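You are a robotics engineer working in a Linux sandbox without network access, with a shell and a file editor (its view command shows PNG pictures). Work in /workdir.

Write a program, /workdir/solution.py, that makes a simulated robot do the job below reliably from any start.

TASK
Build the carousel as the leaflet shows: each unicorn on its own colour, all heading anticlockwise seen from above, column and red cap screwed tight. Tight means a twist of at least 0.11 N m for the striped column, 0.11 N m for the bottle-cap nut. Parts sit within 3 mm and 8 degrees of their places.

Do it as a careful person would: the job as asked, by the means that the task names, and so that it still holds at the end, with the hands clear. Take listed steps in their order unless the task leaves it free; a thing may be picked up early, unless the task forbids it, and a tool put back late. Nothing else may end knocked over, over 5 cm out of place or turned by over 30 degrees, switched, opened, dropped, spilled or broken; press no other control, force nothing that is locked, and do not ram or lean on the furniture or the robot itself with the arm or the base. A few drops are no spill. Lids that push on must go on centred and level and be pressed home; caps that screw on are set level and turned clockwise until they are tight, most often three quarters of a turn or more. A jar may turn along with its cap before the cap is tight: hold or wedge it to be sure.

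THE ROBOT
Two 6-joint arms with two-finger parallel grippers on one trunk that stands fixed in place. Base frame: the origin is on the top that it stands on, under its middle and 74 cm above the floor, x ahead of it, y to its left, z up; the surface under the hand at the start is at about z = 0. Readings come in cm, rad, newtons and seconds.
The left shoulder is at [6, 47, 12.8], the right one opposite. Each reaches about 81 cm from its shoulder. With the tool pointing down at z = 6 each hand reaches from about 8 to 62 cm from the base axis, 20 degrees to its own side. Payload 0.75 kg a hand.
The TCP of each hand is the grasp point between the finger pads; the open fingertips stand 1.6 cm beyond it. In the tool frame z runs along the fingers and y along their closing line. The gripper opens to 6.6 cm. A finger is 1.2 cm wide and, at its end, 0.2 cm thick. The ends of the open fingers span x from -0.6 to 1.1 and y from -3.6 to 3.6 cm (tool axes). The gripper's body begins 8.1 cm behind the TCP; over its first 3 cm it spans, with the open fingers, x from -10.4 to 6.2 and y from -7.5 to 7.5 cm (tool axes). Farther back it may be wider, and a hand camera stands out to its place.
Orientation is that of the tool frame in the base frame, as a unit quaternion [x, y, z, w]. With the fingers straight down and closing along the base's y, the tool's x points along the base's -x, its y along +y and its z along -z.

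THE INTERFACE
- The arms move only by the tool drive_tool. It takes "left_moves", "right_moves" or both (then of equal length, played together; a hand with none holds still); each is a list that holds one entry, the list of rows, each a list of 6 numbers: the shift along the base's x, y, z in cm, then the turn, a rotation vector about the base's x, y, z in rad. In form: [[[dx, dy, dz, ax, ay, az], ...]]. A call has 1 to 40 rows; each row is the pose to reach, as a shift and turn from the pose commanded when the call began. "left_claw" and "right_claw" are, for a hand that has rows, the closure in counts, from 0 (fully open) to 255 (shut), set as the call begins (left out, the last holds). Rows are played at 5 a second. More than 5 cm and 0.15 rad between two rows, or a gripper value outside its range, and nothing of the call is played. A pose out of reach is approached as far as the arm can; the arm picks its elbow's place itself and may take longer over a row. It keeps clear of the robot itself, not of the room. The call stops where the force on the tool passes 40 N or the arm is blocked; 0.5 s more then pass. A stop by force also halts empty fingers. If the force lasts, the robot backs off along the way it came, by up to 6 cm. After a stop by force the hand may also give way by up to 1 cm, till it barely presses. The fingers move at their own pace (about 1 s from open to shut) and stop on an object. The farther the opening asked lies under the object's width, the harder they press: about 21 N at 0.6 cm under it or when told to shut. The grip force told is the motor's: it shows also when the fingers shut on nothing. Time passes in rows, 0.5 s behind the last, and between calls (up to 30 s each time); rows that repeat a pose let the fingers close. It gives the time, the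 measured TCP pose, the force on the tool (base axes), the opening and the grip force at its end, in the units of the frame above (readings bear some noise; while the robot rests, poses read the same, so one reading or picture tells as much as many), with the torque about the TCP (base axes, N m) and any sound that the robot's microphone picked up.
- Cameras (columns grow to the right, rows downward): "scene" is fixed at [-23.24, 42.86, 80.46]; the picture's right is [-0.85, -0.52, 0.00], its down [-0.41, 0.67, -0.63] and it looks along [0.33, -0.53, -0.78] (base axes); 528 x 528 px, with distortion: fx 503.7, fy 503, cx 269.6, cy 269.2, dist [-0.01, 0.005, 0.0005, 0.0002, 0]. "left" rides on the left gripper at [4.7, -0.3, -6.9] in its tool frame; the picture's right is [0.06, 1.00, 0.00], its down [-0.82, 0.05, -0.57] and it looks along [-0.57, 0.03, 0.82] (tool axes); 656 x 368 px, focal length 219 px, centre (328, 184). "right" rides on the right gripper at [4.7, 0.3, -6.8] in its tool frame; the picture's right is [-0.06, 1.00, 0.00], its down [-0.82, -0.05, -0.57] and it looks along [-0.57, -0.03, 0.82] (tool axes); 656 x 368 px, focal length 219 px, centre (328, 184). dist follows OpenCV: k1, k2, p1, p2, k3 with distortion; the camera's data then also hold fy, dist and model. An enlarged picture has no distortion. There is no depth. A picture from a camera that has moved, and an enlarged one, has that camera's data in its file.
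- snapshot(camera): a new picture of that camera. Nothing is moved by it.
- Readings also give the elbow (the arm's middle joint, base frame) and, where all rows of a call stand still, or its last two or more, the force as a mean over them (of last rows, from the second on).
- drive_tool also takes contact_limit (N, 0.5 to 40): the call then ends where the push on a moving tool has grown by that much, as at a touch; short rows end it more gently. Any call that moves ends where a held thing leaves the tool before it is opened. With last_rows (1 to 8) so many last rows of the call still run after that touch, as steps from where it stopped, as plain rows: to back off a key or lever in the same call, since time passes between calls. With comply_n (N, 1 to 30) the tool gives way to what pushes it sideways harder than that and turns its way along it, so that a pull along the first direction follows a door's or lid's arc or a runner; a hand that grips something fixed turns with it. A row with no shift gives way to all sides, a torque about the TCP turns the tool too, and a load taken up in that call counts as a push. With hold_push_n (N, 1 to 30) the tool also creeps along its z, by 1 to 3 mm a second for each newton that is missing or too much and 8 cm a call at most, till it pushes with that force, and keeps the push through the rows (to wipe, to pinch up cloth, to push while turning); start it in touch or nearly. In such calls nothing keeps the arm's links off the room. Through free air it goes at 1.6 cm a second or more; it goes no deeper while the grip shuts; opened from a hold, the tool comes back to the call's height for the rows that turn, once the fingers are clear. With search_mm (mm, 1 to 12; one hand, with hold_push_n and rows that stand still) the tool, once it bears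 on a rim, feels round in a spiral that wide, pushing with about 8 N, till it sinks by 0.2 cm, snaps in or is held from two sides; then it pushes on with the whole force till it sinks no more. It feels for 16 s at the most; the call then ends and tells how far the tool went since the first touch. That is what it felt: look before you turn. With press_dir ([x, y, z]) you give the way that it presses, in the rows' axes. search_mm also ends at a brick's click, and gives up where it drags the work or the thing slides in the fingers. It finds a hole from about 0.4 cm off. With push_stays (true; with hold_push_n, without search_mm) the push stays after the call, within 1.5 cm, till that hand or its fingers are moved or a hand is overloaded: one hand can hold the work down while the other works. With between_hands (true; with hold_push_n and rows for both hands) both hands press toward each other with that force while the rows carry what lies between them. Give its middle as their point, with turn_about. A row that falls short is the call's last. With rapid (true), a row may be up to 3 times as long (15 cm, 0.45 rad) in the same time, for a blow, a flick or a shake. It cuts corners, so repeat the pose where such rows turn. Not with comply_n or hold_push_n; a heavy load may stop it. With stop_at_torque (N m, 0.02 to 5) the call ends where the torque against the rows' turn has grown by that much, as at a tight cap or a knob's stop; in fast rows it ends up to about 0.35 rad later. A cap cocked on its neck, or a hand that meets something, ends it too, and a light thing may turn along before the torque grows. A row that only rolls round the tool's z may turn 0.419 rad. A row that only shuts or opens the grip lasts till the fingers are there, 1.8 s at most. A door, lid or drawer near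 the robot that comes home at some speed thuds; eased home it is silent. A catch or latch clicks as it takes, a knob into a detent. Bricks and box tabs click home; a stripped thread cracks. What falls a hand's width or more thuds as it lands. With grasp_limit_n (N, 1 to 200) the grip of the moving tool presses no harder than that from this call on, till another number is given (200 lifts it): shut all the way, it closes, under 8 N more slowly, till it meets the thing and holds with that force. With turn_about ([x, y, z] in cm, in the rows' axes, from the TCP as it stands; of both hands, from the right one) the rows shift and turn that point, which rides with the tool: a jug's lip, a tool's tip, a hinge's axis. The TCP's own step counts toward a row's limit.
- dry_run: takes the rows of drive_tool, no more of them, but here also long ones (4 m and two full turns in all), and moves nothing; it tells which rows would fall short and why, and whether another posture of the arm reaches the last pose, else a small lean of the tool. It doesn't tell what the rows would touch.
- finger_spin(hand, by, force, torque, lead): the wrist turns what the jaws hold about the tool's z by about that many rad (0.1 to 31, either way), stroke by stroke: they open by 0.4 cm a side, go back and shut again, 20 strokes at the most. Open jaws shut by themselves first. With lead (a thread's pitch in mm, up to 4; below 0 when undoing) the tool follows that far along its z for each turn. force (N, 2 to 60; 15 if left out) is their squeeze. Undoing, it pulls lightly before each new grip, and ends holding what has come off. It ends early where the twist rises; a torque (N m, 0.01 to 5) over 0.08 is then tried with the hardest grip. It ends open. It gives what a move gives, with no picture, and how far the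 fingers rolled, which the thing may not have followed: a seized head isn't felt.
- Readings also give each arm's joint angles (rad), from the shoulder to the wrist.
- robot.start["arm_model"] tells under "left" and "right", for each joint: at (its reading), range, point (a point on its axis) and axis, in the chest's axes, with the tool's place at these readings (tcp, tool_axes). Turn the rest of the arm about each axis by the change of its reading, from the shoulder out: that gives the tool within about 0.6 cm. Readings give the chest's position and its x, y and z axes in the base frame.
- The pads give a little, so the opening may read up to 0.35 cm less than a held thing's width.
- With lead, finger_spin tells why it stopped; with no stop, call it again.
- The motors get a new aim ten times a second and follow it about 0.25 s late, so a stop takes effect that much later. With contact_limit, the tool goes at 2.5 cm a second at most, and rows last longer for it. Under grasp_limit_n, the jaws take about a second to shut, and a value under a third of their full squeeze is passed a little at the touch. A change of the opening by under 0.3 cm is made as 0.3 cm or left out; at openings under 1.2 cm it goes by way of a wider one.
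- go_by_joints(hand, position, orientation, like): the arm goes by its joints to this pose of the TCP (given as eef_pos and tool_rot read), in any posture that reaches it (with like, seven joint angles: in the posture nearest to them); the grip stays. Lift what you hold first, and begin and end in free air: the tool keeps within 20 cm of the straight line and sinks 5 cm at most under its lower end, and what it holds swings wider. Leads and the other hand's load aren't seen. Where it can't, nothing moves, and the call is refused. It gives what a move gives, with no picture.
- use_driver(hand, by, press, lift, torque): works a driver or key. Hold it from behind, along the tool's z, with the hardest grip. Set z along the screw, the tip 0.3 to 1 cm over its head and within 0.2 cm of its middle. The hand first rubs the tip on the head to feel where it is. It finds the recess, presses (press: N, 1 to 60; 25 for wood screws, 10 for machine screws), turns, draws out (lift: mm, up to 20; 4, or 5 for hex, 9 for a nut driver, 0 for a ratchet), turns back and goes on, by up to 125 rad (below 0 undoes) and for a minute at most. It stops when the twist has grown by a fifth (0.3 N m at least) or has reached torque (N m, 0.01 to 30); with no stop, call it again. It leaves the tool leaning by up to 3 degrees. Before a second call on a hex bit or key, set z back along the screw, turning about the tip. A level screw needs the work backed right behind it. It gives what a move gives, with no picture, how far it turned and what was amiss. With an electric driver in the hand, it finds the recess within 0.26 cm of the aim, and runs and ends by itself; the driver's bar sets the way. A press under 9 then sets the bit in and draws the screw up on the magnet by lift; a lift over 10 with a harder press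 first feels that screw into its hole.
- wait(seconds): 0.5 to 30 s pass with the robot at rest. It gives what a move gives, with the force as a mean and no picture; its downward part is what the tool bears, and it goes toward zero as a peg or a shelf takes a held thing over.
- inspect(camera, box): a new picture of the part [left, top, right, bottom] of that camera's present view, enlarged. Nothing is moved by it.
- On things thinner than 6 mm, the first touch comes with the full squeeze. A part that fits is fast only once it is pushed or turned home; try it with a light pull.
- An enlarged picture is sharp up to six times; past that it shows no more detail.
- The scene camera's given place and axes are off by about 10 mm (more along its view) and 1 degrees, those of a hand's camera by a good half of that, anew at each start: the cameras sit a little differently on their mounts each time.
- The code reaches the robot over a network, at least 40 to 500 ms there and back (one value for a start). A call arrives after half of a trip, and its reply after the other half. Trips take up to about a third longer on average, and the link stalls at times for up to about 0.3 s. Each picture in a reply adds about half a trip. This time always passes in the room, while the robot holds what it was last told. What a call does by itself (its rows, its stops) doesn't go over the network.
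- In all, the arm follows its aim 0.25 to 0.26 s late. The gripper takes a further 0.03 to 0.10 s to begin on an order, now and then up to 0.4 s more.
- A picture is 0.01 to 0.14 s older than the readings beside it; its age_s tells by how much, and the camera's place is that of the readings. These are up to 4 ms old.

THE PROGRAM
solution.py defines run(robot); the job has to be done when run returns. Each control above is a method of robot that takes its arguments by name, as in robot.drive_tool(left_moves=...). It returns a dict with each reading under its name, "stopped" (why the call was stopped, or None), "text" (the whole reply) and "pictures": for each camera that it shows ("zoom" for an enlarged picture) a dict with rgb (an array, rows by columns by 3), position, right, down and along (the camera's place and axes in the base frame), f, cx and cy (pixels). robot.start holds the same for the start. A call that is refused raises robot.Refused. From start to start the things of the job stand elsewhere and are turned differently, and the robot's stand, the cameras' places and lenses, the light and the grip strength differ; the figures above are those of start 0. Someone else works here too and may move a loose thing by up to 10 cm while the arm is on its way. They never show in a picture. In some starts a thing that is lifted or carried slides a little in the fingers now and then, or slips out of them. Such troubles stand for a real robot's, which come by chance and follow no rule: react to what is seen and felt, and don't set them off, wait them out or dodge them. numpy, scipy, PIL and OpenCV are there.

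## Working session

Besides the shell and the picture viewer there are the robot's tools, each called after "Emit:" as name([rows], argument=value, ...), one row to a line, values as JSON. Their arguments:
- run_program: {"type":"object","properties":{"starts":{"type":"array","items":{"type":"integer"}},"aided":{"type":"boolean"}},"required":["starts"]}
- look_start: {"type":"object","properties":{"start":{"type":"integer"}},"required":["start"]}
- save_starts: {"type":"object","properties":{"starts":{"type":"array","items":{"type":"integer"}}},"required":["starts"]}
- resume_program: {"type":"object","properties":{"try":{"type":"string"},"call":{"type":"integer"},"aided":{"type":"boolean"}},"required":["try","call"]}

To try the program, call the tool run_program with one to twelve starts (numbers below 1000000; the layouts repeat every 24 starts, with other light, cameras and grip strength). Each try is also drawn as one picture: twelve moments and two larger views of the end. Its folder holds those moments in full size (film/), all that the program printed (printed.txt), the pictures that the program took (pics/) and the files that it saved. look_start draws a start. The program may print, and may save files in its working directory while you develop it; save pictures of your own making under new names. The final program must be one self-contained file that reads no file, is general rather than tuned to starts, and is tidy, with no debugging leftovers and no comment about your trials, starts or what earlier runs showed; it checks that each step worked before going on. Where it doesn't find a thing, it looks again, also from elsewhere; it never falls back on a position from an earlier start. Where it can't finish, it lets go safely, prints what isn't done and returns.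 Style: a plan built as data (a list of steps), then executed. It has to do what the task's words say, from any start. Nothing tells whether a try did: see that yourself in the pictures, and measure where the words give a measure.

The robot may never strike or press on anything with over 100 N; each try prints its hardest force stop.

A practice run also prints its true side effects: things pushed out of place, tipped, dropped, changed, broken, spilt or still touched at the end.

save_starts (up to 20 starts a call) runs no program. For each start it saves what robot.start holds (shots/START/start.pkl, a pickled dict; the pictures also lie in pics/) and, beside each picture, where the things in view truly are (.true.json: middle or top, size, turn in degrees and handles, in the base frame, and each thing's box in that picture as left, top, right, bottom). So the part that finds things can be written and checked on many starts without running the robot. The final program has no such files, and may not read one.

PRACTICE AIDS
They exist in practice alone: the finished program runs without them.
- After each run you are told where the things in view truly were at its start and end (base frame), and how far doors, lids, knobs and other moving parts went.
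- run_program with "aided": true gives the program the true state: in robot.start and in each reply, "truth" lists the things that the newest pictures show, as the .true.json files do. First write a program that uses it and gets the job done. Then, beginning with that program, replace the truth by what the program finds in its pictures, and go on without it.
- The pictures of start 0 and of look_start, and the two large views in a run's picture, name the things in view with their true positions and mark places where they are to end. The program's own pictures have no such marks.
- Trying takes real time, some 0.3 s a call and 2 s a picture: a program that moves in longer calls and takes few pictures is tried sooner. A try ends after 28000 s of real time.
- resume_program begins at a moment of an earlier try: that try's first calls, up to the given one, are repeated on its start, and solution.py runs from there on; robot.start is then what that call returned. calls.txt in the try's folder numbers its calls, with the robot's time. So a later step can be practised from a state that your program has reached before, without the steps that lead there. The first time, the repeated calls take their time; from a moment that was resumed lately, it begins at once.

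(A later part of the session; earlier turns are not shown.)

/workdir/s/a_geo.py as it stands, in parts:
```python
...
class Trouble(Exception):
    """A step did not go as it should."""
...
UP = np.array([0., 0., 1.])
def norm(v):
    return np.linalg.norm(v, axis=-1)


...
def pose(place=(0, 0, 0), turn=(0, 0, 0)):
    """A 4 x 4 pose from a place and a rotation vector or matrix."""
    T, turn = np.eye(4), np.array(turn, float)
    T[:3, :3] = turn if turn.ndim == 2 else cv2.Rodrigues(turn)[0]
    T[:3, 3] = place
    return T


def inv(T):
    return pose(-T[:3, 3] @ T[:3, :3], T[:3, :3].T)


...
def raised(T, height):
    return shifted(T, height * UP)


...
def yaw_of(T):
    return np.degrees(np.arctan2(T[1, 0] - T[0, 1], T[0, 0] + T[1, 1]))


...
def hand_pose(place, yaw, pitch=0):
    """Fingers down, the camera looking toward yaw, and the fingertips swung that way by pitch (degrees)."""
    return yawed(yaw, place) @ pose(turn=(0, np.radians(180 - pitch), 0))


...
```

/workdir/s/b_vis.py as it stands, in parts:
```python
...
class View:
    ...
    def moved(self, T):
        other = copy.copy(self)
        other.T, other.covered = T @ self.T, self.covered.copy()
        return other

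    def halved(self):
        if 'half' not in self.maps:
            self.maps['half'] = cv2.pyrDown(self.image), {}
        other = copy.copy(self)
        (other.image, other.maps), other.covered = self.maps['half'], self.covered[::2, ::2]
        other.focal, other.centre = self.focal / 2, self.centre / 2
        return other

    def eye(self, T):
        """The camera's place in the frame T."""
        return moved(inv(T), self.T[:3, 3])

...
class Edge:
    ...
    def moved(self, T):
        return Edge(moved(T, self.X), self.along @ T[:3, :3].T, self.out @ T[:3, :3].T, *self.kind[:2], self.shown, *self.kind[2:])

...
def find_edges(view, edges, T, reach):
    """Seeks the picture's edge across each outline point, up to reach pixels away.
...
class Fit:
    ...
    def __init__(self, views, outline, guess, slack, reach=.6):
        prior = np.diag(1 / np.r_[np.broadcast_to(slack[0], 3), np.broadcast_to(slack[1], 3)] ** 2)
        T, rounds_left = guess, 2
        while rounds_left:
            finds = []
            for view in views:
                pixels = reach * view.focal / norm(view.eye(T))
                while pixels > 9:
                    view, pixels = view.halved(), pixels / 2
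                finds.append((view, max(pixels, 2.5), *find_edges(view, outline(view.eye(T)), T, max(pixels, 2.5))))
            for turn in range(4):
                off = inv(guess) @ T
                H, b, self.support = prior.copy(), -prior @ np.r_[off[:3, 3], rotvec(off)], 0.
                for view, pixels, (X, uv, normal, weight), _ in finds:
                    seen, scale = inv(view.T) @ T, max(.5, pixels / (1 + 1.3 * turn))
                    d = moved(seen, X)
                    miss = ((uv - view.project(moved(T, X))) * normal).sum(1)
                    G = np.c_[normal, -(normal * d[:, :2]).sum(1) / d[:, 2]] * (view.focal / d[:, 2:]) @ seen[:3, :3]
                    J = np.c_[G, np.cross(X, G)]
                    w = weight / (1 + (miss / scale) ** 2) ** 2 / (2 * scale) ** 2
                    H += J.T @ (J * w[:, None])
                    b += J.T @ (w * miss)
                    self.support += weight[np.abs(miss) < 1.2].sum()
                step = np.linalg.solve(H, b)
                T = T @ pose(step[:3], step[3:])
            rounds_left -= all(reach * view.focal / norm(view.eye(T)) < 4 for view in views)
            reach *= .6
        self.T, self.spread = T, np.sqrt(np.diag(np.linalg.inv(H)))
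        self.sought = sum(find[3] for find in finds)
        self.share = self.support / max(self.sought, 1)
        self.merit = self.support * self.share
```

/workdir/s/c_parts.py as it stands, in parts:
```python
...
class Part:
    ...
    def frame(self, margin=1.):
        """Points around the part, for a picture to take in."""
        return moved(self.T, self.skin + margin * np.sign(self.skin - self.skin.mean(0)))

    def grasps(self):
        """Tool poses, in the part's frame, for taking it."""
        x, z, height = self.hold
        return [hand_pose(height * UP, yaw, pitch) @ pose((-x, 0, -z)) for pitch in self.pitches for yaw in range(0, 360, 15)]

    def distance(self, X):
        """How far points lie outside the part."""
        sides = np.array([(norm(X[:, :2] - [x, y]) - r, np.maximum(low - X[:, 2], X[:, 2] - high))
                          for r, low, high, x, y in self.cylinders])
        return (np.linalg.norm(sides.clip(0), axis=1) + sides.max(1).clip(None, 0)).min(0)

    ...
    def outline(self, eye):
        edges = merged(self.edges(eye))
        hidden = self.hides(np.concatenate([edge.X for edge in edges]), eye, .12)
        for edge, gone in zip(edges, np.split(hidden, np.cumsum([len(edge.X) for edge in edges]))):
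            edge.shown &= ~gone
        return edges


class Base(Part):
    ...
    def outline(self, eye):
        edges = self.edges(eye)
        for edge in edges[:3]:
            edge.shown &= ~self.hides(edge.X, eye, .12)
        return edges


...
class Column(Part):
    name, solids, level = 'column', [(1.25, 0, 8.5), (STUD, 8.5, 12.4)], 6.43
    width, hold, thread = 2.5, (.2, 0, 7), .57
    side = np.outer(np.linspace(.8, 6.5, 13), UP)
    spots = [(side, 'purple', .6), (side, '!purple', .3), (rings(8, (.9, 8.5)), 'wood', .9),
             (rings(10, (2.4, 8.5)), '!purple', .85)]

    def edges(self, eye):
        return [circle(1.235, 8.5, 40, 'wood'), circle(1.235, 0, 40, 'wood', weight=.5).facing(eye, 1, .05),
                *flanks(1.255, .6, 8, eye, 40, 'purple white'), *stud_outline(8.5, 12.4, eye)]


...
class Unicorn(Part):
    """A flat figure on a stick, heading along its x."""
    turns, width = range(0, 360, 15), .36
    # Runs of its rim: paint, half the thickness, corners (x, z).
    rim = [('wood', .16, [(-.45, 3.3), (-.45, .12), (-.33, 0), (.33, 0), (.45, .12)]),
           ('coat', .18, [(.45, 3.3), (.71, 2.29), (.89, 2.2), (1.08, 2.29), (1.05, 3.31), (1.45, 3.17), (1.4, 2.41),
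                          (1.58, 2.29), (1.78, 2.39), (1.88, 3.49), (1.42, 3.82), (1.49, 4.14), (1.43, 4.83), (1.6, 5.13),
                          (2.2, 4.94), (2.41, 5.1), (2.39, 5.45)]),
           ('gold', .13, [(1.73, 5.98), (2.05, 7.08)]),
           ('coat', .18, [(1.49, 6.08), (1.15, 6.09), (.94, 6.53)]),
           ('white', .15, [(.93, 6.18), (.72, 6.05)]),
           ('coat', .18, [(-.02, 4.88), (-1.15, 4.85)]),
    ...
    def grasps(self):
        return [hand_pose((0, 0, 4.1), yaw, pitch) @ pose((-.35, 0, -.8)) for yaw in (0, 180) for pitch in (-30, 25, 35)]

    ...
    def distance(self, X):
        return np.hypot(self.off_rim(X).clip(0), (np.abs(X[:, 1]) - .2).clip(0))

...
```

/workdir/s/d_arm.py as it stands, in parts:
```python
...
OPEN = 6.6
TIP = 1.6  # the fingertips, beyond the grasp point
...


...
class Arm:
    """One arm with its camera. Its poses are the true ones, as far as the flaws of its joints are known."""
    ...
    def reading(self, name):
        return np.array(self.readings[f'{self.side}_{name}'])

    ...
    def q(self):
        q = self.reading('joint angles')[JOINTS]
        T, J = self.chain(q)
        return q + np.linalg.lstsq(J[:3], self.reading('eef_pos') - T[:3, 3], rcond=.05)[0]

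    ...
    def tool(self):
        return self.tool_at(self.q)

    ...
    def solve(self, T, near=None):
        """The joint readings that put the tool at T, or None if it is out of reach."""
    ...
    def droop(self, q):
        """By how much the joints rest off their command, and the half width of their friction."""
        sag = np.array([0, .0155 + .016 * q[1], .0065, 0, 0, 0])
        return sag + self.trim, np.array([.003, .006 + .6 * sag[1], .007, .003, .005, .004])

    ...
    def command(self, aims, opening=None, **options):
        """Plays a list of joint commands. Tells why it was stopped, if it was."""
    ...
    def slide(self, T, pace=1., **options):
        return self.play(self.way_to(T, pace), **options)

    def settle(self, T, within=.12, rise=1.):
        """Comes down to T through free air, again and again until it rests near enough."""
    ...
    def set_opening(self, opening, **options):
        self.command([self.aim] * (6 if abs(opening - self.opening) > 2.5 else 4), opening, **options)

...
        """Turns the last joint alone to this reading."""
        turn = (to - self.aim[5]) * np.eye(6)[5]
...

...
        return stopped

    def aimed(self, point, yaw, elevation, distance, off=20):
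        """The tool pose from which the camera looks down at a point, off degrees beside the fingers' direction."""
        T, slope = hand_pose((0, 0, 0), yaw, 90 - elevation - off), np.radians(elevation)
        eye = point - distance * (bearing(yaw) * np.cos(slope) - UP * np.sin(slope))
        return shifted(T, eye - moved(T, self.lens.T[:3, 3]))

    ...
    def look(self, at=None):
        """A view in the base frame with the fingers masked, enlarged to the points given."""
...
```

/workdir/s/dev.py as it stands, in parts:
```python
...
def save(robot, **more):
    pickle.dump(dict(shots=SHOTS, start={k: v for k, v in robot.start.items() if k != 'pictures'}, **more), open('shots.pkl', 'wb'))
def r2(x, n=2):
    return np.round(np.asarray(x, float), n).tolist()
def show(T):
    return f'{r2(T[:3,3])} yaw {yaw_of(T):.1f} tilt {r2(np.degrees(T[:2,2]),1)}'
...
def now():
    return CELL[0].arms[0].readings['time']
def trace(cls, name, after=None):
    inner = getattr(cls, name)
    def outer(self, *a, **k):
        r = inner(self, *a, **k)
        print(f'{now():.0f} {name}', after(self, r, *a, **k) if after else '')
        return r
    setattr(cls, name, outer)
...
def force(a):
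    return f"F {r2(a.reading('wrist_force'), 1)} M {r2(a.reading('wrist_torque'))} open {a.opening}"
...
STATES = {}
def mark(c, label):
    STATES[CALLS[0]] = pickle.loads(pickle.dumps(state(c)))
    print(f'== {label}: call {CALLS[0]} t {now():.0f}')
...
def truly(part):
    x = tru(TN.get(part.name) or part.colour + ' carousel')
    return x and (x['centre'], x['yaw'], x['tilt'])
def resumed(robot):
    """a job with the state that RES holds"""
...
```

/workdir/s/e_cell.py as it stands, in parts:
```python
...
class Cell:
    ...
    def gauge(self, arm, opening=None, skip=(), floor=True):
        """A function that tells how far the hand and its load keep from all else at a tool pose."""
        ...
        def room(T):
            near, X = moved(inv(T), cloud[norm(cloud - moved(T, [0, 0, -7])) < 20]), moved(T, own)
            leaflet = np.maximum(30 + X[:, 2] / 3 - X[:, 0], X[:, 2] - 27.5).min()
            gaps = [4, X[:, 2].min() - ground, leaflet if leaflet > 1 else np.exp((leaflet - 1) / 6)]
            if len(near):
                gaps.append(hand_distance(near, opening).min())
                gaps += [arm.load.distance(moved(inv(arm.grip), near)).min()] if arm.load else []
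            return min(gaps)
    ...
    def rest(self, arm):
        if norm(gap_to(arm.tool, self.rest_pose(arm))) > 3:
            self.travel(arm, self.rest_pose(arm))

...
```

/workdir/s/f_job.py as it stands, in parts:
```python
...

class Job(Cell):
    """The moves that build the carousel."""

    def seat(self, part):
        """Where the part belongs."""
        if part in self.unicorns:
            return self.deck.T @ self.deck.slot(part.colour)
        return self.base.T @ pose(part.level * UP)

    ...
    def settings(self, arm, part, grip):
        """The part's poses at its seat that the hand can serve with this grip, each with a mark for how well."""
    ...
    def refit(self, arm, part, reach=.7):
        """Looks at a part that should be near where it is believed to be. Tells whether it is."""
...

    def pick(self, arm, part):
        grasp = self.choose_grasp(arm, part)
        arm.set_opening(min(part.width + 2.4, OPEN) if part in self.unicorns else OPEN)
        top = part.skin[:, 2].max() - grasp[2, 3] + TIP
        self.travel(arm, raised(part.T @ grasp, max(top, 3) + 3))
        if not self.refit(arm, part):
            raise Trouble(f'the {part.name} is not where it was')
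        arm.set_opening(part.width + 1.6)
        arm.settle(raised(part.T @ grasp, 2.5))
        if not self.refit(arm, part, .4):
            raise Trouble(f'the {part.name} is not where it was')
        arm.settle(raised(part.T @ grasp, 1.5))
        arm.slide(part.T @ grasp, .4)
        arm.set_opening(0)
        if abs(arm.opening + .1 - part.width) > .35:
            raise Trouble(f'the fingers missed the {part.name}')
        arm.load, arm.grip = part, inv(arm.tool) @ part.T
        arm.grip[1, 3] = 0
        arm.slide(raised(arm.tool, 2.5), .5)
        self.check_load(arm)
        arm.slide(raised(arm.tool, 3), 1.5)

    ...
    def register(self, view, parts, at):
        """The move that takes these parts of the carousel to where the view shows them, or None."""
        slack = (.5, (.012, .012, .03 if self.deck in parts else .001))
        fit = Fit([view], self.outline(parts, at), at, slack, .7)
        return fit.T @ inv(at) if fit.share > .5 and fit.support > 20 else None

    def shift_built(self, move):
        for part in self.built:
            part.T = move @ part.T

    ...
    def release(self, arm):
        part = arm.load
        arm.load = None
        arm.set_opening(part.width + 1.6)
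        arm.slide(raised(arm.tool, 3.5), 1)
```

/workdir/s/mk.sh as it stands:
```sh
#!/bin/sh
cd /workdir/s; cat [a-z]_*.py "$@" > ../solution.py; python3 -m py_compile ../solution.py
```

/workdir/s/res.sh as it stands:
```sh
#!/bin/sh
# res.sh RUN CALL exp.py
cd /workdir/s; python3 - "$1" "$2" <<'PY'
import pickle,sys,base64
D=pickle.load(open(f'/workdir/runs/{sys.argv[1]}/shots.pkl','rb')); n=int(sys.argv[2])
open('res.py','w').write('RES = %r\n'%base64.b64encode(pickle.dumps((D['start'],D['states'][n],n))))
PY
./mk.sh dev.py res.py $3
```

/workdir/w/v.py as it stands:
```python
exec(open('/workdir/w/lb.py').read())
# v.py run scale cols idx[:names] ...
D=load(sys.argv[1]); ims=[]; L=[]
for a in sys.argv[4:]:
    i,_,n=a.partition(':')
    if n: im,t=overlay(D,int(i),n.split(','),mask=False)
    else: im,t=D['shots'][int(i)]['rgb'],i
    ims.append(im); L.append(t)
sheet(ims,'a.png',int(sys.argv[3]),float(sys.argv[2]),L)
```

```bash
cd /workdir/s; python3 - <<'E'
s=open('d_arm.py').read()
a=s.index("    def roll(self"); b=s.index("    def aimed(self")
s=s[:a]+'''    def roll(self, to):
        """Turns the last joint alone to this reading."""
        turn = (to - self.aim[5]) * np.eye(6)[5]
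        self.command(list(np.linspace(self.aim, self.aim + turn, int(norm(turn) / .4) + 2)[1:]))

    def twist(self, axis, angle, push, torque):
        """Turns the hand clockwise about an upright axis while it leans down by push (cm). Tells if the torque stopped it."""
        path, start = [self.q], raised(self.tool, -push)
        for turn in np.linspace(0, angle, int(angle / .14) + 2):
            path.append(self.solve(pose(axis - turn * LEAD * UP, -turn * UP) @ pose(-axis) @ start, path[-1]))
            if path[-1] is None:
                raise Trouble(f'the {self.side} hand cannot turn that far')
        sag, friction = self.droop(path[0])
        aims = np.array(path) - sag + friction * np.sign(path[1] - path[0]) * [0, 1, 1, 0, 0, 0]
        self.command([aims[:2].mean(0), aims[1]])
        stopped = self.command(list(aims[2:]), stop_at_torque=torque)
        self.command([self.q - sag] * 2)
        return stopped

'''+s[b:]
s=s.replace("TIP = 1.6  # the fingertips, beyond the grasp point\n","TIP = 1.6  # the fingertips, beyond the grasp point\nLEAD = .125 / (2 * np.pi)  # the threads' way for each radian\n")
open('d_arm.py','w').write(s)
E
cat > exp6.py <<'E'
def run(robot):
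    c, robot = resumed(robot)
    try:
        arm, w, part = c.arms[0], c.arms[1], c.column
        inner = Arm.call
        def call(self, control, **k):
            r = inner(self, control, **k)
            if 'stop_at_torque' in k:
                print('   ', r2(self.q[5]), force(self), (r['stopped'] or '')[:70], r.get('sound', ''))
            return r
        Arm.call = call
        def peek(tag):
            c.look(w, np.concatenate([c.base.frame(.5), part.frame(.5)]))
            print(f'{now():.0f}', tag, r2(arm.tool[:3, 3]), truly(part), truly(c.deck)[1], truly(c.base)[:2])
        for k in range(9):
            stopped = arm.twist(part.place * [1, 1, 0], arm.q[5] + 2.8, .5, .16)
            peek(f'twist {k}')
            arm.load = None
            arm.set_opening(part.width + 1.6)
            arm.roll(2.8)
            c.refit(arm, part, .4)
            if k >= 6: mark(c, 'open')
            yaw = yaw_of(arm.tool @ pose(turn=(0, np.pi, 0)))
            arm.settle(hand_pose(moved(part.T, 7 * UP), yaw) @ pose((-.25, 0, 0)), .15)
            arm.set_opening(0)
    except Exception:
        traceback.print_exc()
    save(robot, states=STATES)
E
./res.sh 025_start5 164 exp6.py
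```

```text
(no output)
```

Emit:
resume_program(try="025_start5", call=164, aided=true)

```text
start 5: the program ran to its end; ended at 591 s after 90 calls; force stops 0; side effects: uc column is still touched; picture: runs/026_start5/film.png
truly, at the start (base frame, cm): carousel base middle [20.3, -2.3, 3.8], turned -42.0 degrees; wooden spacer middle [17.1, 22.8, 1.3], turned -81.0 degrees; carousel deck middle [4.9, -23.8, 1.6], turned 95.0 degrees; pink carousel unicorn middle [7.9, 24.0, 4.2], turned -90.0 degrees; yellow carousel unicorn middle [1.9, 24.0, 4.2], turned -90.0 degrees; green carousel unicorn middle [13.9, 24.0, 4.2], turned -90.0 degrees; blue carousel unicorn middle [7.9, 15.0, 4.2], turned -90.0 degrees; purple carousel unicorn middle [13.9, 15.0, 4.2], turned -90.0 degrees; striped canopy middle [22.2, -27.0, 3.0], turned 89.0 degrees; striped column middle [22.0, 15.0, 6.8], turned 90.0 degrees; bottle-cap nut middle [19.3, 27.7, 1.3], turned 121.0 degrees; carousel leaflet middle [45.5, -6.5, 13.3], turned -96.0 degrees; rider board middle [12.5, 19.5, 1.1], turned -90.0 degrees; canopy board middle [13.4, -26.9, 0.3], turned -91.0 degrees
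truly, at the end (base frame, cm): carousel base middle [20.8, -2.5, 3.8], turned -47.0 degrees; carousel deck middle [20.8, -2.5, 5.4], turned 174.0 degrees; pink carousel unicorn middle [7.8, 24.1, 4.2], turned -90.0 degrees; yellow carousel unicorn middle [1.8, 24.0, 4.2], turned -90.0 degrees; green carousel unicorn middle [13.8, 24.1, 4.2], turned -90.0 degrees; blue carousel unicorn middle [7.9, 15.1, 4.2], turned -90.0 degrees; purple carousel unicorn middle [13.9, 15.1, 4.2], turned -90.0 degrees; striped canopy middle [22.2, -27.0, 3.0], turned 89.0 degrees; striped column middle [20.8, -2.5, 12.7], turned -21.0 degrees; bottle-cap nut middle [19.2, 27.8, 1.3], turned 122.0 degrees; canopy board middle [13.4, -26.9, 0.3], turned -91.0 degrees; carousel leaflet middle [45.5, -6.5, 13.3], turned -96.0 degrees; rider board middle [12.5, 19.6, 1.1], turned -90.0 degrees
, 0.02] open 2.35  
468 twist 2 [20.18, -2.12, 13.43] ([20.5, -2.5, 13.0], -68.0, 0) 176.0 ([20.5, -2.5, 3.8], -45.0)
475 refit column True [#5 sh 0.60 sup 86 d [0.19, -0.28, 0.11] [-1.0, -0.1, 0.0]]
478 settle n1 [0.01, -0.04, -0.01] [-0.2, 0.1, 0.0]
    -0.55 F [5.2, -2.5, 13.7] M [0.39, 0.28, 0.04] open 2.35  
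    -2.78 F [8.0, -16.7, 16.2] M [0.15, -0.03, 0.04] open 2.35  
493 twist 3 [20.68, -2.41, 13.5] ([21.0, -2.8, 12.9], -23.0, 0) 173.0 ([21.0, -2.8, 3.8], -49.0)
499 refit column False [#7 sh 0.09 sup 13 d [-0.05, 0.12, -0.08] [-0.5, -0.0, 0.0]]
502 settle n1 [0.03, -0.01, 0.2] [-0.3, -0.2, 0.0]
    -0.54 F [9.8, -14.9, 18.8] M [0.47, 0.21, 0.01] open 2.35  
    -2.79 F [4.2, -14.2, 15.7] M [-0.09, -0.25, 0.03] open 2.35  
517 twist 4 [20.52, -2.2, 13.56] ([20.9, -2.8, 12.7], 22.0, 0) 173.0 ([20.9, -2.8, 3.8], -48.0)
524 refit column False [#9 sh 0.08 sup 11 d [0.01, 0.09, 0.0] [-0.2, -0.5, 0.0]]
526 settle n1 [-0.05, 0.0, -0.14] [0.1, 0.0, 0.1]
    1.87 F [2.7, -8.0, 4.1] M [0.13, -0.08, -0.16] open 2.35 stopped in row 8 (left hand): the torque grew by the amount asked; the 
536 twist 5 [20.89, -2.37, 13.47] ([20.9, -2.8, 12.7], -21.0, 0) 173.0 ([20.9, -2.8, 3.8], -48.0)
540 refit column False [#11 sh 0.09 sup 11 d [0.08, -0.04, 0.06] [0.5, -0.3, 0.0]]
545 settle n2 [-0.1, -0.05, -0.15] [0.2, 0.0, -0.2]
    2.69 F [3.8, -13.7, 6.6] M [0.4, 0.06, -0.2] open 2.35 stopped in row 3 (left hand): the torque grew by the amount asked; the 
553 twist 6 [20.69, -2.03, 13.44] ([20.8, -2.6, 12.7], -21.0, 0) 174.0 ([20.8, -2.6, 3.8], -47.0)
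557 refit column False [#13 sh 0.23 sup 32 d [0.36, -0.05, -0.02] [-0.0, -2.1, 0.1]]
== open: call 232 t 557
560 settle n1 [-0.01, 0.07, 0.13] [0.1, 0.0, 0.2]
    2.68 F [5.3, -15.3, 7.3] M [0.37, 0.16, -0.23] open 2.35 stopped in row 3 (left hand): the torque grew by the amount asked; the 
568 twist 7 [20.69, -2.16, 13.64] ([20.8, -2.6, 12.7], -21.0, 0) 174.0 ([20.8, -2.6, 3.8], -47.0)
572 refit column False [#15 sh 0.17 sup 24 d [0.32, -0.02, -0.04] [0.4, -1.4, 0.0]]
== open: call 242 t 572
574 settle n1 [-0.01, 0.07, 0.09] [-0.3, -0.2, 0.0]
    2.66 F [4.4, -15.5, 6.6] M [0.4, 0.15, -0.13] open 2.35 stopped in row 3 (left hand): the torque grew by the amount asked; the 
582 twist 8 [20.6, -2.14, 13.68] ([20.8, -2.5, 12.7], -21.0, 0) 174.0 ([20.8, -2.5, 3.8], -47.0)
586 refit column True [#17 sh 0.52 sup 75 d [0.28, 0.08, -0.14] [0.3, -0.5, 0.0]]
== open: call 252 t 586
588 settle n1 [0.13, -0.04, 0.01] [0.1, -0.2, 0.1]
```

```bash
cd /workdir; head -20 runs/026_start5/printed.txt | cut -c1-200; cd w; python3 v.py 026_start5 .66 3 1:column 5:column 7:column 6:column 12:column 17:column
```

```text
    -2.78 F [1.9, -9.7, 10.5] M [-0.2, 0.18, 0.04] open 2.35  
420 twist 0 [20.07, -1.95, 13.65] ([20.3, -2.3, 13.2], -146.0, 0) 179.0 ([20.3, -2.3, 3.8], -42.0)
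426 refit column True [#1 sh 0.78 sup 113 d [-0.15, -0.08, 0.03] [0.2, 0.7, -0.0]]
429 settle n1 [-0.05, 0.11, 0.07] [-0.0, 0.2, 0.0]
    -0.55 F [0.0, 9.9, 9.0] M [-0.06, -0.07, 0.04] open 2.35  
    -2.79 F [5.7, -14.4, 14.3] M [0.22, -0.15, 0.04] open 2.35  
444 twist 1 [20.31, -2.05, 13.44] ([20.6, -2.5, 13.1], -109.0, 0) 176.0 ([20.6, -2.5, 3.8], -45.0)
450 refit column False [#3 sh 0.10 sup 14 d [0.09, -0.01, -0.02] [0.1, -0.4, 0.0]]
453 settle n1 [-0.05, -0.0, 0.1] [0.0, -0.1, 0.0]
    -0.55 F [0.9, 5.8, 9.6] M [-0.3, 0.04, 0.03] open 2.35  
    -2.79 F [2.2, -9.4, 13.5] M [0.18, -0.11, 0.02] open 2.35  
468 twist 2 [20.18, -2.12, 13.43] ([20.5, -2.5, 13.0], -68.0, 0) 176.0 ([20.5, -2.5, 3.8], -45.0)
475 refit column True [#5 sh 0.60 sup 86 d [0.19, -0.28, 0.11] [-1.0, -0.1, 0.0]]
478 settle n1 [0.01, -0.04, -0.01] [-0.2, 0.1, 0.0]
    -0.55 F [5.2, -2.5, 13.7] M [0.39, 0.28, 0.04] open 2.35  
    -2.78 F [8.0, -16.7, 16.2] M [0.15, -0.03, 0.04] open 2.35  
493 twist 3 [20.68, -2.41, 13.5] ([21.0, -2.8, 12.9], -23.0, 0) 173.0 ([21.0, -2.8, 3.8], -49.0)
499 refit column False [#7 sh 0.09 sup 13 d [-0.05, 0.12, -0.08] [-0.5, -0.0, 0.0]]
502 settle n1 [0.03, -0.01, 0.2] [-0.3, -0.2, 0.0]
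    -0.54 F [9.8, -14.9, 18.8] M [0.47, 0.21, 0.01] open 2.35  
```

View /workdir/w/a.png

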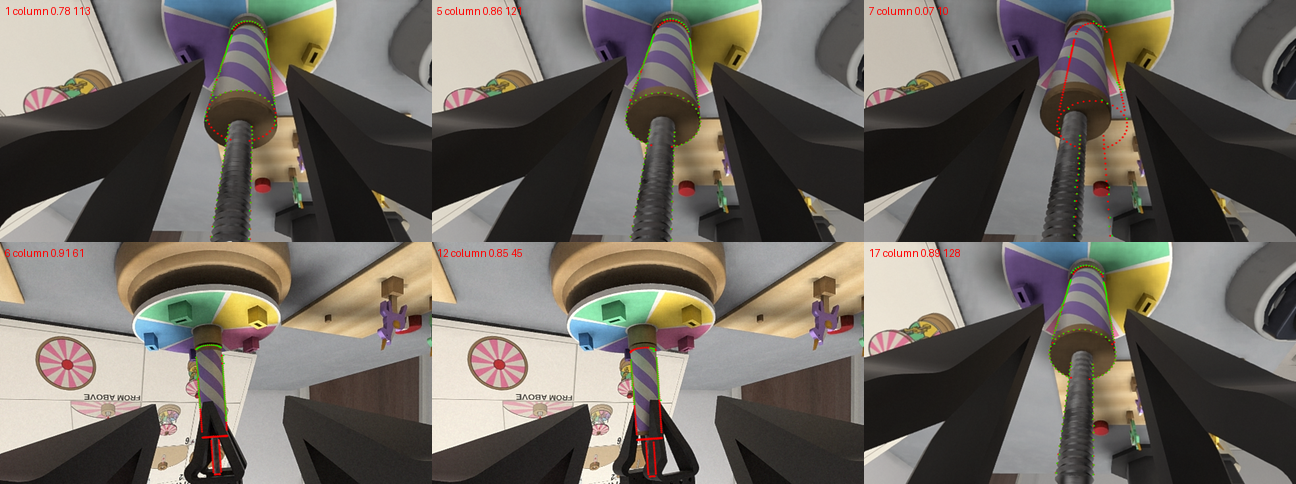

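```bash
cd /workdir/s; python3 - <<'E'
s=open('b_vis.py').read()
old=s[s.index("        T, rounds_left = guess, 2"):s.index("            for turn in range(4):")]
new='''        T, rounds_left = guess, 2
        while rounds_left:
            finds, widest = [], 0
            for view in views:
                edges = outline(view.eye(T))
                pixels = reach * view.focal / np.median(norm(np.concatenate([edge.X for edge in edges]) - view.eye(T)))
                widest = max(widest, pixels)
                while pixels > 9:
                    view, pixels = view.halved(), pixels / 2
                finds.append((view, max(pixels, 2.5), *find_edges(view, edges, T, max(pixels, 2.5))))
'''
s=s.replace(old,new)
s=s.replace("            rounds_left -= all(reach * view.focal / norm(view.eye(T)) < 4 for view in views)\n","            rounds_left -= widest < 4\n")
open('b_vis.py','w').write(s)
E
cat > exp6.py <<'E'
def run(robot):
    c, robot = resumed(robot)
    try:
        arm, w, part = c.arms[0], c.arms[1], c.column
        def peek(tag):
            c.look(w, np.concatenate([c.base.frame(.5), part.frame(.5)]))
            print(f'{now():.0f}', tag, r2(arm.tool[:3, 3]), truly(part), truly(c.deck)[1], truly(c.base)[:2], force(arm))
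        for k in range(5):
            stopped = arm.twist(part.place * [1, 1, 0], arm.q[5] + 2.8, .2, .1)
            peek(f'twist {k} {bool(stopped)}')
            arm.load = None
            arm.set_opening(part.width + 1.6)
            arm.roll(2.8)
            c.refit(arm, part, .8)
            yaw = yaw_of(arm.tool @ pose(turn=(0, np.pi, 0)))
            arm.settle(hand_pose(moved(part.T, 7 * UP), yaw) @ pose((-.25, 0, 0)), .15)
            if k == 4: mark(c, 'open')
            arm.set_opening(0)
            g = inv(arm.tool) @ part.T; g[1, 3] = 0; part.T = pose((arm.tool @ g)[:3, 3])
        sag, fr = arm.droop(arm.q)
        lean = arm.solve(raised(arm.tool, -1), arm.q) - arm.q
        arm.command([arm.q - sag + .2 * lean + fr * np.sign(lean) * [0, 1, 1, 0, 0, 0]] * 2)
        e = np.eye(6)[5]
        for k in range(40):
            m = arm.reading('wrist_torque')[2]
            arm.command([arm.aim - e * (.02 if m > .07 else .06)] * 2)
            print(r2([arm.aim[5], arm.q[5]], 3), arm.reading('wrist_torque')[2], end=' | ')
            if m > .07 and k % 3 == 0: peek('')
        print(arm.readings.keys(), arm.readings['text'])
    except Exception:
        traceback.print_exc()
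    save(robot, states=STATES)
E
./res.sh 025_start5 164 exp6.py
```

```text
(no output)
```

Emit:
resume_program(try="025_start5", call=164, aided=true)

```text
start 5: the program ran to its end; ended at 597 s after 102 calls; force stops 0; side effects: uc column is still touched; picture: runs/027_start5/film.png
truly, at the start (base frame, cm): carousel base middle [20.3, -2.3, 3.8], turned -42.0 degrees; wooden spacer middle [17.1, 22.8, 1.3], turned -81.0 degrees; carousel deck middle [4.9, -23.8, 1.6], turned 95.0 degrees; pink carousel unicorn middle [7.9, 24.0, 4.2], turned -90.0 degrees; yellow carousel unicorn middle [1.9, 24.0, 4.2], turned -90.0 degrees; green carousel unicorn middle [13.9, 24.0, 4.2], turned -90.0 degrees; blue carousel unicorn middle [7.9, 15.0, 4.2], turned -90.0 degrees; purple carousel unicorn middle [13.9, 15.0, 4.2], turned -90.0 degrees; striped canopy middle [22.2, -27.0, 3.0], turned 89.0 degrees; striped column middle [22.0, 15.0, 6.8], turned 90.0 degrees; bottle-cap nut middle [19.3, 27.7, 1.3], turned 121.0 degrees; carousel leaflet middle [45.5, -6.5, 13.3], turned -96.0 degrees; rider board middle [12.5, 19.5, 1.1], turned -90.0 degrees; canopy board middle [13.4, -26.9, 0.3], turned -91.0 degrees
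truly, at the end (base frame, cm): carousel base middle [21.1, -2.7, 3.8], turned -49.0 degrees; carousel deck middle [21.1, -2.7, 5.4], turned 172.0 degrees; pink carousel unicorn middle [7.8, 24.1, 4.2], turned -90.0 degrees; yellow carousel unicorn middle [1.8, 24.0, 4.2], turned -90.0 degrees; green carousel unicorn middle [13.8, 24.1, 4.2], turned -90.0 degrees; blue carousel unicorn middle [7.9, 15.1, 4.2], turned -90.0 degrees; purple carousel unicorn middle [13.9, 15.1, 4.2], turned -90.0 degrees; striped canopy middle [22.2, -27.0, 3.0], turned 89.0 degrees; striped column middle [21.1, -2.7, 12.7], turned -23.0 degrees; bottle-cap nut middle [19.2, 27.8, 1.3], turned 122.0 degrees; canopy board middle [13.4, -26.9, 0.3], turned -91.0 degrees; carousel leaflet middle [45.5, -6.5, 13.3], turned -96.0 degrees; rider board middle [12.5, 19.6, 1.1], turned -90.0 degrees
 -2.7, 12.7], -9.0, 0) 172.0 ([21.1, -2.7, 3.8], -49.0) F [-5.7, 17.7, 1.3] M [-0.3, -0.16, 0.16] open 2.35
[2.141, 2.157] 0.17 | [2.121, 2.135] 0.17 | [2.101, 2.119] 0.22 | 568  [20.95, -2.41, 13.53] ([21.1, -2.7, 12.7], -12.0, 0) 172.0 ([21.1, -2.7, 3.8], -49.0) F [-5.5, 17.1, 1.4] M [-0.29, -0.16, 0.22] open 2.35
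[2.081, 2.096] 0.2 | [2.061, 2.075] 0.22 | [2.041, 2.056] 0.24 | 573  [20.94, -2.42, 13.53] ([21.1, -2.7, 12.7], -14.0, 0) 172.0 ([21.1, -2.7, 3.8], -49.0) F [-4.2, 10.6, 3.1] M [-0.36, -0.23, 0.24] open 2.35
[2.021, 2.035] 0.23 | [2.001, 2.019] 0.3 | [1.981, 2.0] 0.27 | 577  [20.94, -2.42, 13.51] ([21.1, -2.7, 12.7], -17.0, 0) 172.0 ([21.1, -2.7, 3.8], -49.0) F [-2.6, 10.2, 2.4] M [-0.32, -0.22, 0.27] open 2.35
[1.961, 1.983] 0.24 | [1.941, 1.96] 0.27 | [1.921, 1.946] 0.24 | 582  [20.94, -2.42, 13.51] ([21.1, -2.7, 12.7], -19.0, 0) 172.0 ([21.1, -2.7, 3.8], -49.0) F [1.6, -5.2, 9.9] M [0.22, 0.2, 0.24] open 2.35
[1.901, 1.92] 0.28 | [1.881, 1.902] 0.25 | [1.861, 1.885] 0.22 | 587  [20.94, -2.42, 13.5] ([21.1, -2.7, 12.7], -22.0, 0) 172.0 ([21.1, -2.7, 3.8], -49.0) F [-2.6, 5.0, 4.5] M [-0.24, -0.09, 0.22] open 2.35
[1.841, 1.866] 0.26 | [1.821, 1.85] 0.34 | [1.801, 1.831] 0.37 | 592  [20.94, -2.42, 13.49] ([21.1, -2.7, 12.7], -23.0, 0) 172.0 ([21.1, -2.7, 3.8], -49.0) F [-2.5, 6.3, 4.1] M [-0.19, -0.15, 0.37] open 2.35
[1.781, 1.808] 0.28 | [1.761, 1.787] 0.36 | [1.741, 1.766] 0.3 | 596  [20.94, -2.41, 13.45] ([21.1, -2.7, 12.7], -23.0, 0) 172.0 ([21.1, -2.7, 3.8], -49.0) F [-2.7, 5.6, 3.7] M [-0.23, -0.15, 0.3] open 2.35
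dict_keys(['stopped', 'text', 'time', 'left_eef_pos', 'left_tool_rot', 'left_wrist_force', 'left_wrist_torque', 'left_opening', 'left_grasp_force', 'left_joint angles', 'left_elbow', 'right_eef_pos', 'right_tool_rot', 'right_wrist_force', 'right_wrist_torque', 'right_opening', 'right_grasp_force', 'right_joint angles', 'right_elbow', 'chest position', 'chest axes', 'truth', 'arm_model', "left joints allow a turn about the tool's z of", 'pictures', '1.82 times; it has an f, cx and cy of its own', 'left_mean force', 'right_mean force', '1.21 times; it has an f, cx and cy of its own', '1.19 times; it has an f, cx and cy of its own', '1.79 times; it has an f, cx and cy of its own', '1.26 times; it has an f, cx and cy of its own', '1.80 times; it has an f, cx and cy of its own', 'taken', '1.18 times; it has an f, cx and cy of its own', '1.83 times; it has an f, cx and cy of its own']) 1.83 times; it has an f, cx and cy of its own
```

```bash
cd /workdir; head -c 1800 runs/027_start5/printed.txt
```

```text
421 twist 0 False [20.08, -1.96, 13.65] ([20.3, -2.3, 13.2], -147.0, 0) 179.0 ([20.3, -2.3, 3.8], -42.0) F [-0.6, 1.7, -3.7] M [0.09, -0.12, 0.04] open 2.35
427 refit column True [#1 sh 0.79 sup 113 d [-0.13, -0.1, 0.01] [-0.3, 0.4, -0.0]]
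430 settle n1 [-0.03, 0.07, -0.06] [0.0, 0.1, 0.1]
445 twist 1 False [20.28, -2.11, 13.34] ([20.5, -2.5, 13.1], -107.0, 0) 177.0 ([20.5, -2.5, 3.8], -44.0) F [0.9, -5.5, 0.4] M [0.38, -0.02, 0.0] open 2.35
452 refit column True [#3 sh 0.83 sup 113 d [0.21, -0.13, 0.32] [-0.3, 0.7, -0.0]]
454 settle n1 [-0.09, -0.01, 0.17] [-0.2, -0.1, -0.1]
469 twist 2 False [20.44, -2.28, 13.95] ([20.6, -2.6, 13.0], -67.0, 0) 176.0 ([20.6, -2.5, 3.8], -45.0) F [-6.9, 20.9, -5.8] M [-0.33, -0.2, 0.03] open 2.35
476 refit column True [#5 sh 0.86 sup 125 d [0.04, -0.07, -0.11] [-0.5, 0.8, -0.0]]
478 settle n1 [0.08, -0.06, -0.1] [0.1, 0.2, -0.0]
496 twist 3 False [20.71, -2.34, 13.43] ([20.9, -2.6, 12.9], -24.0, 0) 174.0 ([20.9, -2.6, 3.8], -47.0) F [-5.6, 18.0, -3.7] M [-0.42, -0.17, 0.03] open 2.35
502 refit column True [#7 sh 0.85 sup 113 d [0.22, -0.05, -0.11] [-0.5, 0.7, -0.0]]
505 settle n1 [-0.05, 0.07, 0.12] [0.0, -0.0, 0.1]
522 twist 4 False [20.78, -2.3, 13.62] ([21.1, -2.7, 12.8], 20.0, 0) 172.0 ([21.1, -2.7, 3.9], -49.0) F [-6.5, 20.7, -5.4] M [-0.38, -0.14, -0.01] open 2.35
528 refit column True [#9 sh 0.87 sup 122 d [0.13, -0.1, -0.12] [-0.6, 0.8, -0.0]]
531 settle n1 [0.07, -0.03, 0.02] [-0.1, -0.1, 0.0]
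== open: call 212 t 531
[2.721, 2.728] 0.05 | [2.661, 2.663] 0.05 | [2.601, 2.606] 0.04 | [2.541, 2.548] 0.03 | [2.481, 2.485] 0.05 | [2.421, 2.429] 0.12 | [2.401, 2.414] 0.13 | 544  [20.92, -2.41, 13.58] ([21.1, -2.7, 12.7], -1.0, 0) 172.0 ([21.1, -2.7, 3.8], -49.0) F [-3.3, 12.5, 2.0] M [-0.29, -0.09, 0.13] open 2.35
[2.381, 2.391] 0.12
```

```bash
cd /workdir; grep -il -E "crack|thud|click|sound" runs/*/calls.txt | head; cd s; python3 - <<'E'
s=open('d_arm.py').read()
a=s.index("    def twist(self"); b=s.index("    def aimed(self")
s=s[:a]+'''    def circling(self, axis, turns, push):
        """Leans down by push (cm), and gives the commands that then turn the hand clockwise about an upright axis."""
        path, start = [self.q], raised(self.tool, -push)
        for turn in turns:
            path.append(self.solve(pose(axis - turn * LEAD * UP, -turn * UP) @ pose(-axis) @ start, path[-1]))
            if path[-1] is None:
                raise Trouble(f'the {self.side} hand cannot turn that far')
        sag, friction = self.droop(path[0])
        aims = np.array(path) - sag + friction * np.sign(path[1] - path[0]) * [0, 1, 1, 0, 0, 0]
        self.command([aims[:2].mean(0), aims[1]])
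        return list(aims[2:])

    def relax(self):
        self.command([self.q - self.droop(self.q)[0]] * 2)

    def spin(self, axis, push):
        """Turns as far as the wrist goes. Tells whether the twist rose before that."""
        angle = self.q[5] + ROLL
        stopped = self.command(self.circling(axis, np.linspace(0, angle, int(angle / .14) + 2), push), stop_at_torque=.1)
        self.relax()
        return bool(stopped)

    def wring(self, axis, push, wanted):
        """Turns on in small steps until the wrist bears the twist wanted. Gives the most that it bore twice running."""
        twists = [0]
        for aim in self.circling(axis, np.arange(0, 1.2, .05), push):
            self.command([aim] * 2)
            twists.append(-self.reading('wrist_torque') @ self.tool[:3, 2])
            if min(twists[-2:]) > wanted:
                break
        self.relax()
        return np.minimum(twists[1:], twists[:-1]).max()

'''+s[b:]
s=s.replace("LEAD = .125","ROLL = 2.8  # how far the wrist turns either way\nLEAD = .125")
open('d_arm.py','w').write(s)
s=open('f_job.py').read()
s+='''
    def regrip(self, arm, part):
        """Takes a part that sits on its thread anew, with the wrist turned back."""
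        arm.load = None
        arm.set_opening(part.width + 1.6)
        arm.roll(ROLL)
        if not self.refit(arm, part, .8):
            raise Trouble(f'the {part.name} is not on its thread')
        part.T = pose(part.place)
        arm.settle(part.T @ part.grasp(yaw_of(arm.tool @ hand_pose((0, 0, 0), 0))), .15)
        self.close(arm, part)
        self.shift_built(pose((part.place - self.base.place) * [1, 1, 0]))

    def screw(self, arm, part):
        """Screws a part down, stroke by stroke, and tightens it."""
        push = .2
        for _ in range(14):
            seated = arm.spin(part.place * [1, 1, 0], push)
            self.regrip(arm, part)
            if seated:
                if arm.wring(part.place * [1, 1, 0], push + .15, TIGHT + .09) > TIGHT + .07:
                    return
                push += .15
        raise Trouble(f'the {part.name} does not get tight')
'''
s=s.replace('''        arm.set_opening(0)
        if abs(arm.opening + .1 - part.width) > .35:
            raise Trouble(f'the fingers missed the {part.name}')
        arm.load, arm.grip = part, inv(arm.tool) @ part.T
        arm.grip[1, 3] = 0
        arm.slide(''','''        self.close(arm, part)
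        arm.slide(''')
s=s.replace('''    def pick(self''','''    def close(self, arm, part):
        """Shuts the fingers on the part."""
        arm.set_opening(0)
        if abs(arm.opening + .1 - part.width) > .35:
            raise Trouble(f'the fingers missed the {part.name}')
        arm.load, arm.grip = part, inv(arm.tool) @ part.T
        arm.grip[1, 3] = 0
        part.T = arm.tool @ arm.grip

    def pick(self''')
s=s.replace("class Job(Cell):","TIGHT = .11  # N m\n\n\nclass Job(Cell):")
open('f_job.py','w').write(s)
s=open('c_parts.py').read()
a=s.index("    def grasps(self):"); b=s.index("    def distance(self, X):")
s=s[:a]+'''    def grasp(self, yaw, pitch=0):
        """A tool pose, in the part's frame, for taking it."""
        x, z, height = self.hold
        return hand_pose(height * UP, yaw, pitch) @ pose((-x, 0, -z))

    def grasps(self):
        return [self.grasp(yaw, pitch) for pitch in self.pitches for yaw in range(0, 360, 15)]

'''+s[b:]
s=s.replace("    turns, width = range(0, 360, 15), .36\n","    turns, width, hold = range(0, 360, 15), .36, (.35, .8, 4.1)\n")
s=s.replace("[hand_pose((0, 0, 4.1), yaw, pitch) @ pose((-.35, 0, -.8)) for yaw in (0, 180) for pitch in (-30, 25, 35)]","[self.grasp(yaw, pitch) for yaw in (0, 180) for pitch in (-30, 25, 35)]")
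s=s.replace("2.5, (.2, 0, 7), .57","2.5, (.25, 0, 7), .57")
open('c_parts.py','w').write(s)
s=open('dev.py').read()
s+='''trace(Arm, 'wring', lambda s, r, *a: r2(r))
trace(Arm, 'spin', lambda s, r, *a: f'{r} {r2(s.q[5])}')
'''
open('dev.py','w').write(s)
E
cat > exp6.py <<'E'
def run(robot):
    c, robot = resumed(robot)
    try:
        arm, w, part = c.arms[0], c.arms[1], c.column
        c.screw(arm, part)
        c.release(arm)
        arm.slide(raised(arm.tool, 4), 1.5)
        part.T = c.seat(part); c.built.append(part)
        v = c.look(w, np.concatenate([c.base.frame(.5), part.frame(.5)]))
        c.rest(arm)
        v = c.look(w, np.concatenate([c.base.frame(.5), part.frame(.5)]))
        for k in range(2):
            c.shift_built(c.register(v, [c.deck], c.deck.T))
        print(truly(part), truly(c.deck), truly(c.base), show(c.deck.T))
        c.rest(w)
        mark(c, 'screwed')
        for u in c.unicorns:
            print(u.name, show(u.T), 'seat', show(c.seat(u)))
            for g in u.grasps():
                T = u.T @ g; room = c.gauge(arm, u.width + 1.6, [u], False)
                st = c.settings(arm, u, inv(g))
                print('   ', r2(g[:3, 2]), r2(g[:3, 0]), r2(min(room(T), room(raised(T, 3)))), arm.solve(T) is not None, r2([m for m, _ in st]))
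    except Exception:
        traceback.print_exc()
    save(robot, states=STATES)
E
./res.sh 025_start5 164 exp6.py
```

```text
(no output)
```

Emit:
resume_program(try="025_start5", call=164, aided=true)

```text
start 5: the program ran to its end; ended at 569 s after 67 calls; force stops 0; side effects: none; picture: runs/028_start5/film.png
truly, at the start (base frame, cm): carousel base middle [20.3, -2.3, 3.8], turned -42.0 degrees; wooden spacer middle [17.1, 22.8, 1.3], turned -81.0 degrees; carousel deck middle [4.9, -23.8, 1.6], turned 95.0 degrees; pink carousel unicorn middle [7.9, 24.0, 4.2], turned -90.0 degrees; yellow carousel unicorn middle [1.9, 24.0, 4.2], turned -90.0 degrees; green carousel unicorn middle [13.9, 24.0, 4.2], turned -90.0 degrees; blue carousel unicorn middle [7.9, 15.0, 4.2], turned -90.0 degrees; purple carousel unicorn middle [13.9, 15.0, 4.2], turned -90.0 degrees; striped canopy middle [22.2, -27.0, 3.0], turned 89.0 degrees; striped column middle [22.0, 15.0, 6.8], turned 90.0 degrees; bottle-cap nut middle [19.3, 27.7, 1.3], turned 121.0 degrees; carousel leaflet middle [45.5, -6.5, 13.3], turned -96.0 degrees; rider board middle [12.5, 19.5, 1.1], turned -90.0 degrees; canopy board middle [13.4, -26.9, 0.3], turned -91.0 degrees
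truly, at the end (base frame, cm): carousel base middle [21.5, -2.8, 3.8], turned -52.0 degrees; carousel deck middle [21.5, -2.8, 5.4], turned 169.0 degrees; pink carousel unicorn middle [7.8, 24.1, 4.2], turned -90.0 degrees; yellow carousel unicorn middle [1.8, 24.0, 4.2], turned -90.0 degrees; green carousel unicorn middle [13.8, 24.1, 4.2], turned -90.0 degrees; blue carousel unicorn middle [7.9, 15.1, 4.2], turned -90.0 degrees; purple carousel unicorn middle [13.9, 15.1, 4.2], turned -90.0 degrees; striped canopy middle [22.2, -27.0, 3.0], turned 89.0 degrees; striped column middle [21.5, -2.8, 12.7], turned -24.0 degrees; bottle-cap nut middle [19.2, 27.8, 1.3], turned 122.0 degrees; canopy board middle [13.4, -26.9, 0.3], turned -91.0 degrees; rider board middle [12.5, 19.6, 1.1], turned -90.0 degrees; carousel leaflet middle [45.5, -6.5, 13.3], turned -96.0 degrees
421 spin False -2.78
426 refit column True [#0 sh 0.75 sup 108 d [-0.15, -0.12, 0.01] [-0.3, 0.4, -0.0]]
429 settle n1 [-0.05, 0.04, 0.17] [-0.2, -0.0, 0.1]
444 spin False -2.79
450 refit column True [#1 sh 0.79 sup 112 d [-0.27, -0.01, 0.06] [-0.5, 1.2, -0.0]]
453 settle n1 [-0.07, -0.02, 0.02] [0.2, 0.1, -0.2]
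468 spin False -2.79
474 refit column True [#2 sh 0.81 sup 112 d [-0.23, 0.05, 0.04] [0.1, 1.4, -0.0]]
476 settle n1 [-0.01, -0.06, -0.06] [-0.1, 0.1, 0.0]
492 spin False -2.79
498 refit column True [#3 sh 0.80 sup 110 d [-0.28, 0.03, 0.05] [0.1, 1.3, -0.0]]
500 settle n1 [-0.08, 0.09, 0.03] [-0.0, -0.0, -0.2]
516 spin False -2.79
522 refit column True [#4 sh 0.81 sup 112 d [-0.24, 0.02, -0.04] [0.0, 1.3, -0.0]]
525 settle n1 [0.06, -0.0, 0.07] [-0.1, -0.1, -0.0]
534 spin True 2.08
538 refit column True [#5 sh 0.81 sup 109 d [0.19, -0.05, 0.05] [-0.5, 0.5, 0.0]]
543 settle n2 [-0.09, -0.05, -0.13] [0.1, 0.1, -0.2]
554 wring 0.23
568 register [#7 sh 0.33 sup 100 d [0.16, 0.13, -0.25] [-0.1, -0.1, -0.8]]
Traceback (most recent call last):
  File "solution.py", line 1516, in run
    c.shift_built(c.register(v, [c.deck], c.deck.T))
    ~~~~~~~~~~~~~^^^^^^^^^^^^^^^^^^^^^^^^^^^^^^^^^^^
  File "solution.py", line 1295, in shift_built
    part.T = move @ part.T
             ~~~~~^~~~~~~~
ValueError: matmul: Input operand 0 does not have enough dimensions (has 0, gufunc core with signature (n?,k),(k,m?)->(n?,m?) requires 1)
```

```bash
cd /workdir; head -32 runs/028_start5/printed.txt | grep -v settle | cut -c1-200
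```

```text
421 spin False -2.78
426 refit column True [#0 sh 0.75 sup 108 d [-0.15, -0.12, 0.01] [-0.3, 0.4, -0.0]]
444 spin False -2.79
450 refit column True [#1 sh 0.79 sup 112 d [-0.27, -0.01, 0.06] [-0.5, 1.2, -0.0]]
468 spin False -2.79
474 refit column True [#2 sh 0.81 sup 112 d [-0.23, 0.05, 0.04] [0.1, 1.4, -0.0]]
492 spin False -2.79
498 refit column True [#3 sh 0.80 sup 110 d [-0.28, 0.03, 0.05] [0.1, 1.3, -0.0]]
516 spin False -2.79
522 refit column True [#4 sh 0.81 sup 112 d [-0.24, 0.02, -0.04] [0.0, 1.3, -0.0]]
534 spin True 2.08
538 refit column True [#5 sh 0.81 sup 109 d [0.19, -0.05, 0.05] [-0.5, 0.5, 0.0]]
554 wring 0.23
568 register [#7 sh 0.33 sup 100 d [0.16, 0.13, -0.25] [-0.1, -0.1, -0.8]]
Traceback (most recent call last):
  File "solution.py", line 1516, in run
    c.shift_built(c.register(v, [c.deck], c.deck.T))
    ~~~~~~~~~~~~~^^^^^^^^^^^^^^^^^^^^^^^^^^^^^^^^^^^
  File "solution.py", line 1295, in shift_built
    part.T = move @ part.T
             ~~~~~^~~~~~~~
ValueError: matmul: Input operand 0 does not have enough dimensions (has 0, gufunc core with signature (n?,k),(k,m?)->(n?,m?) requires 1)
```

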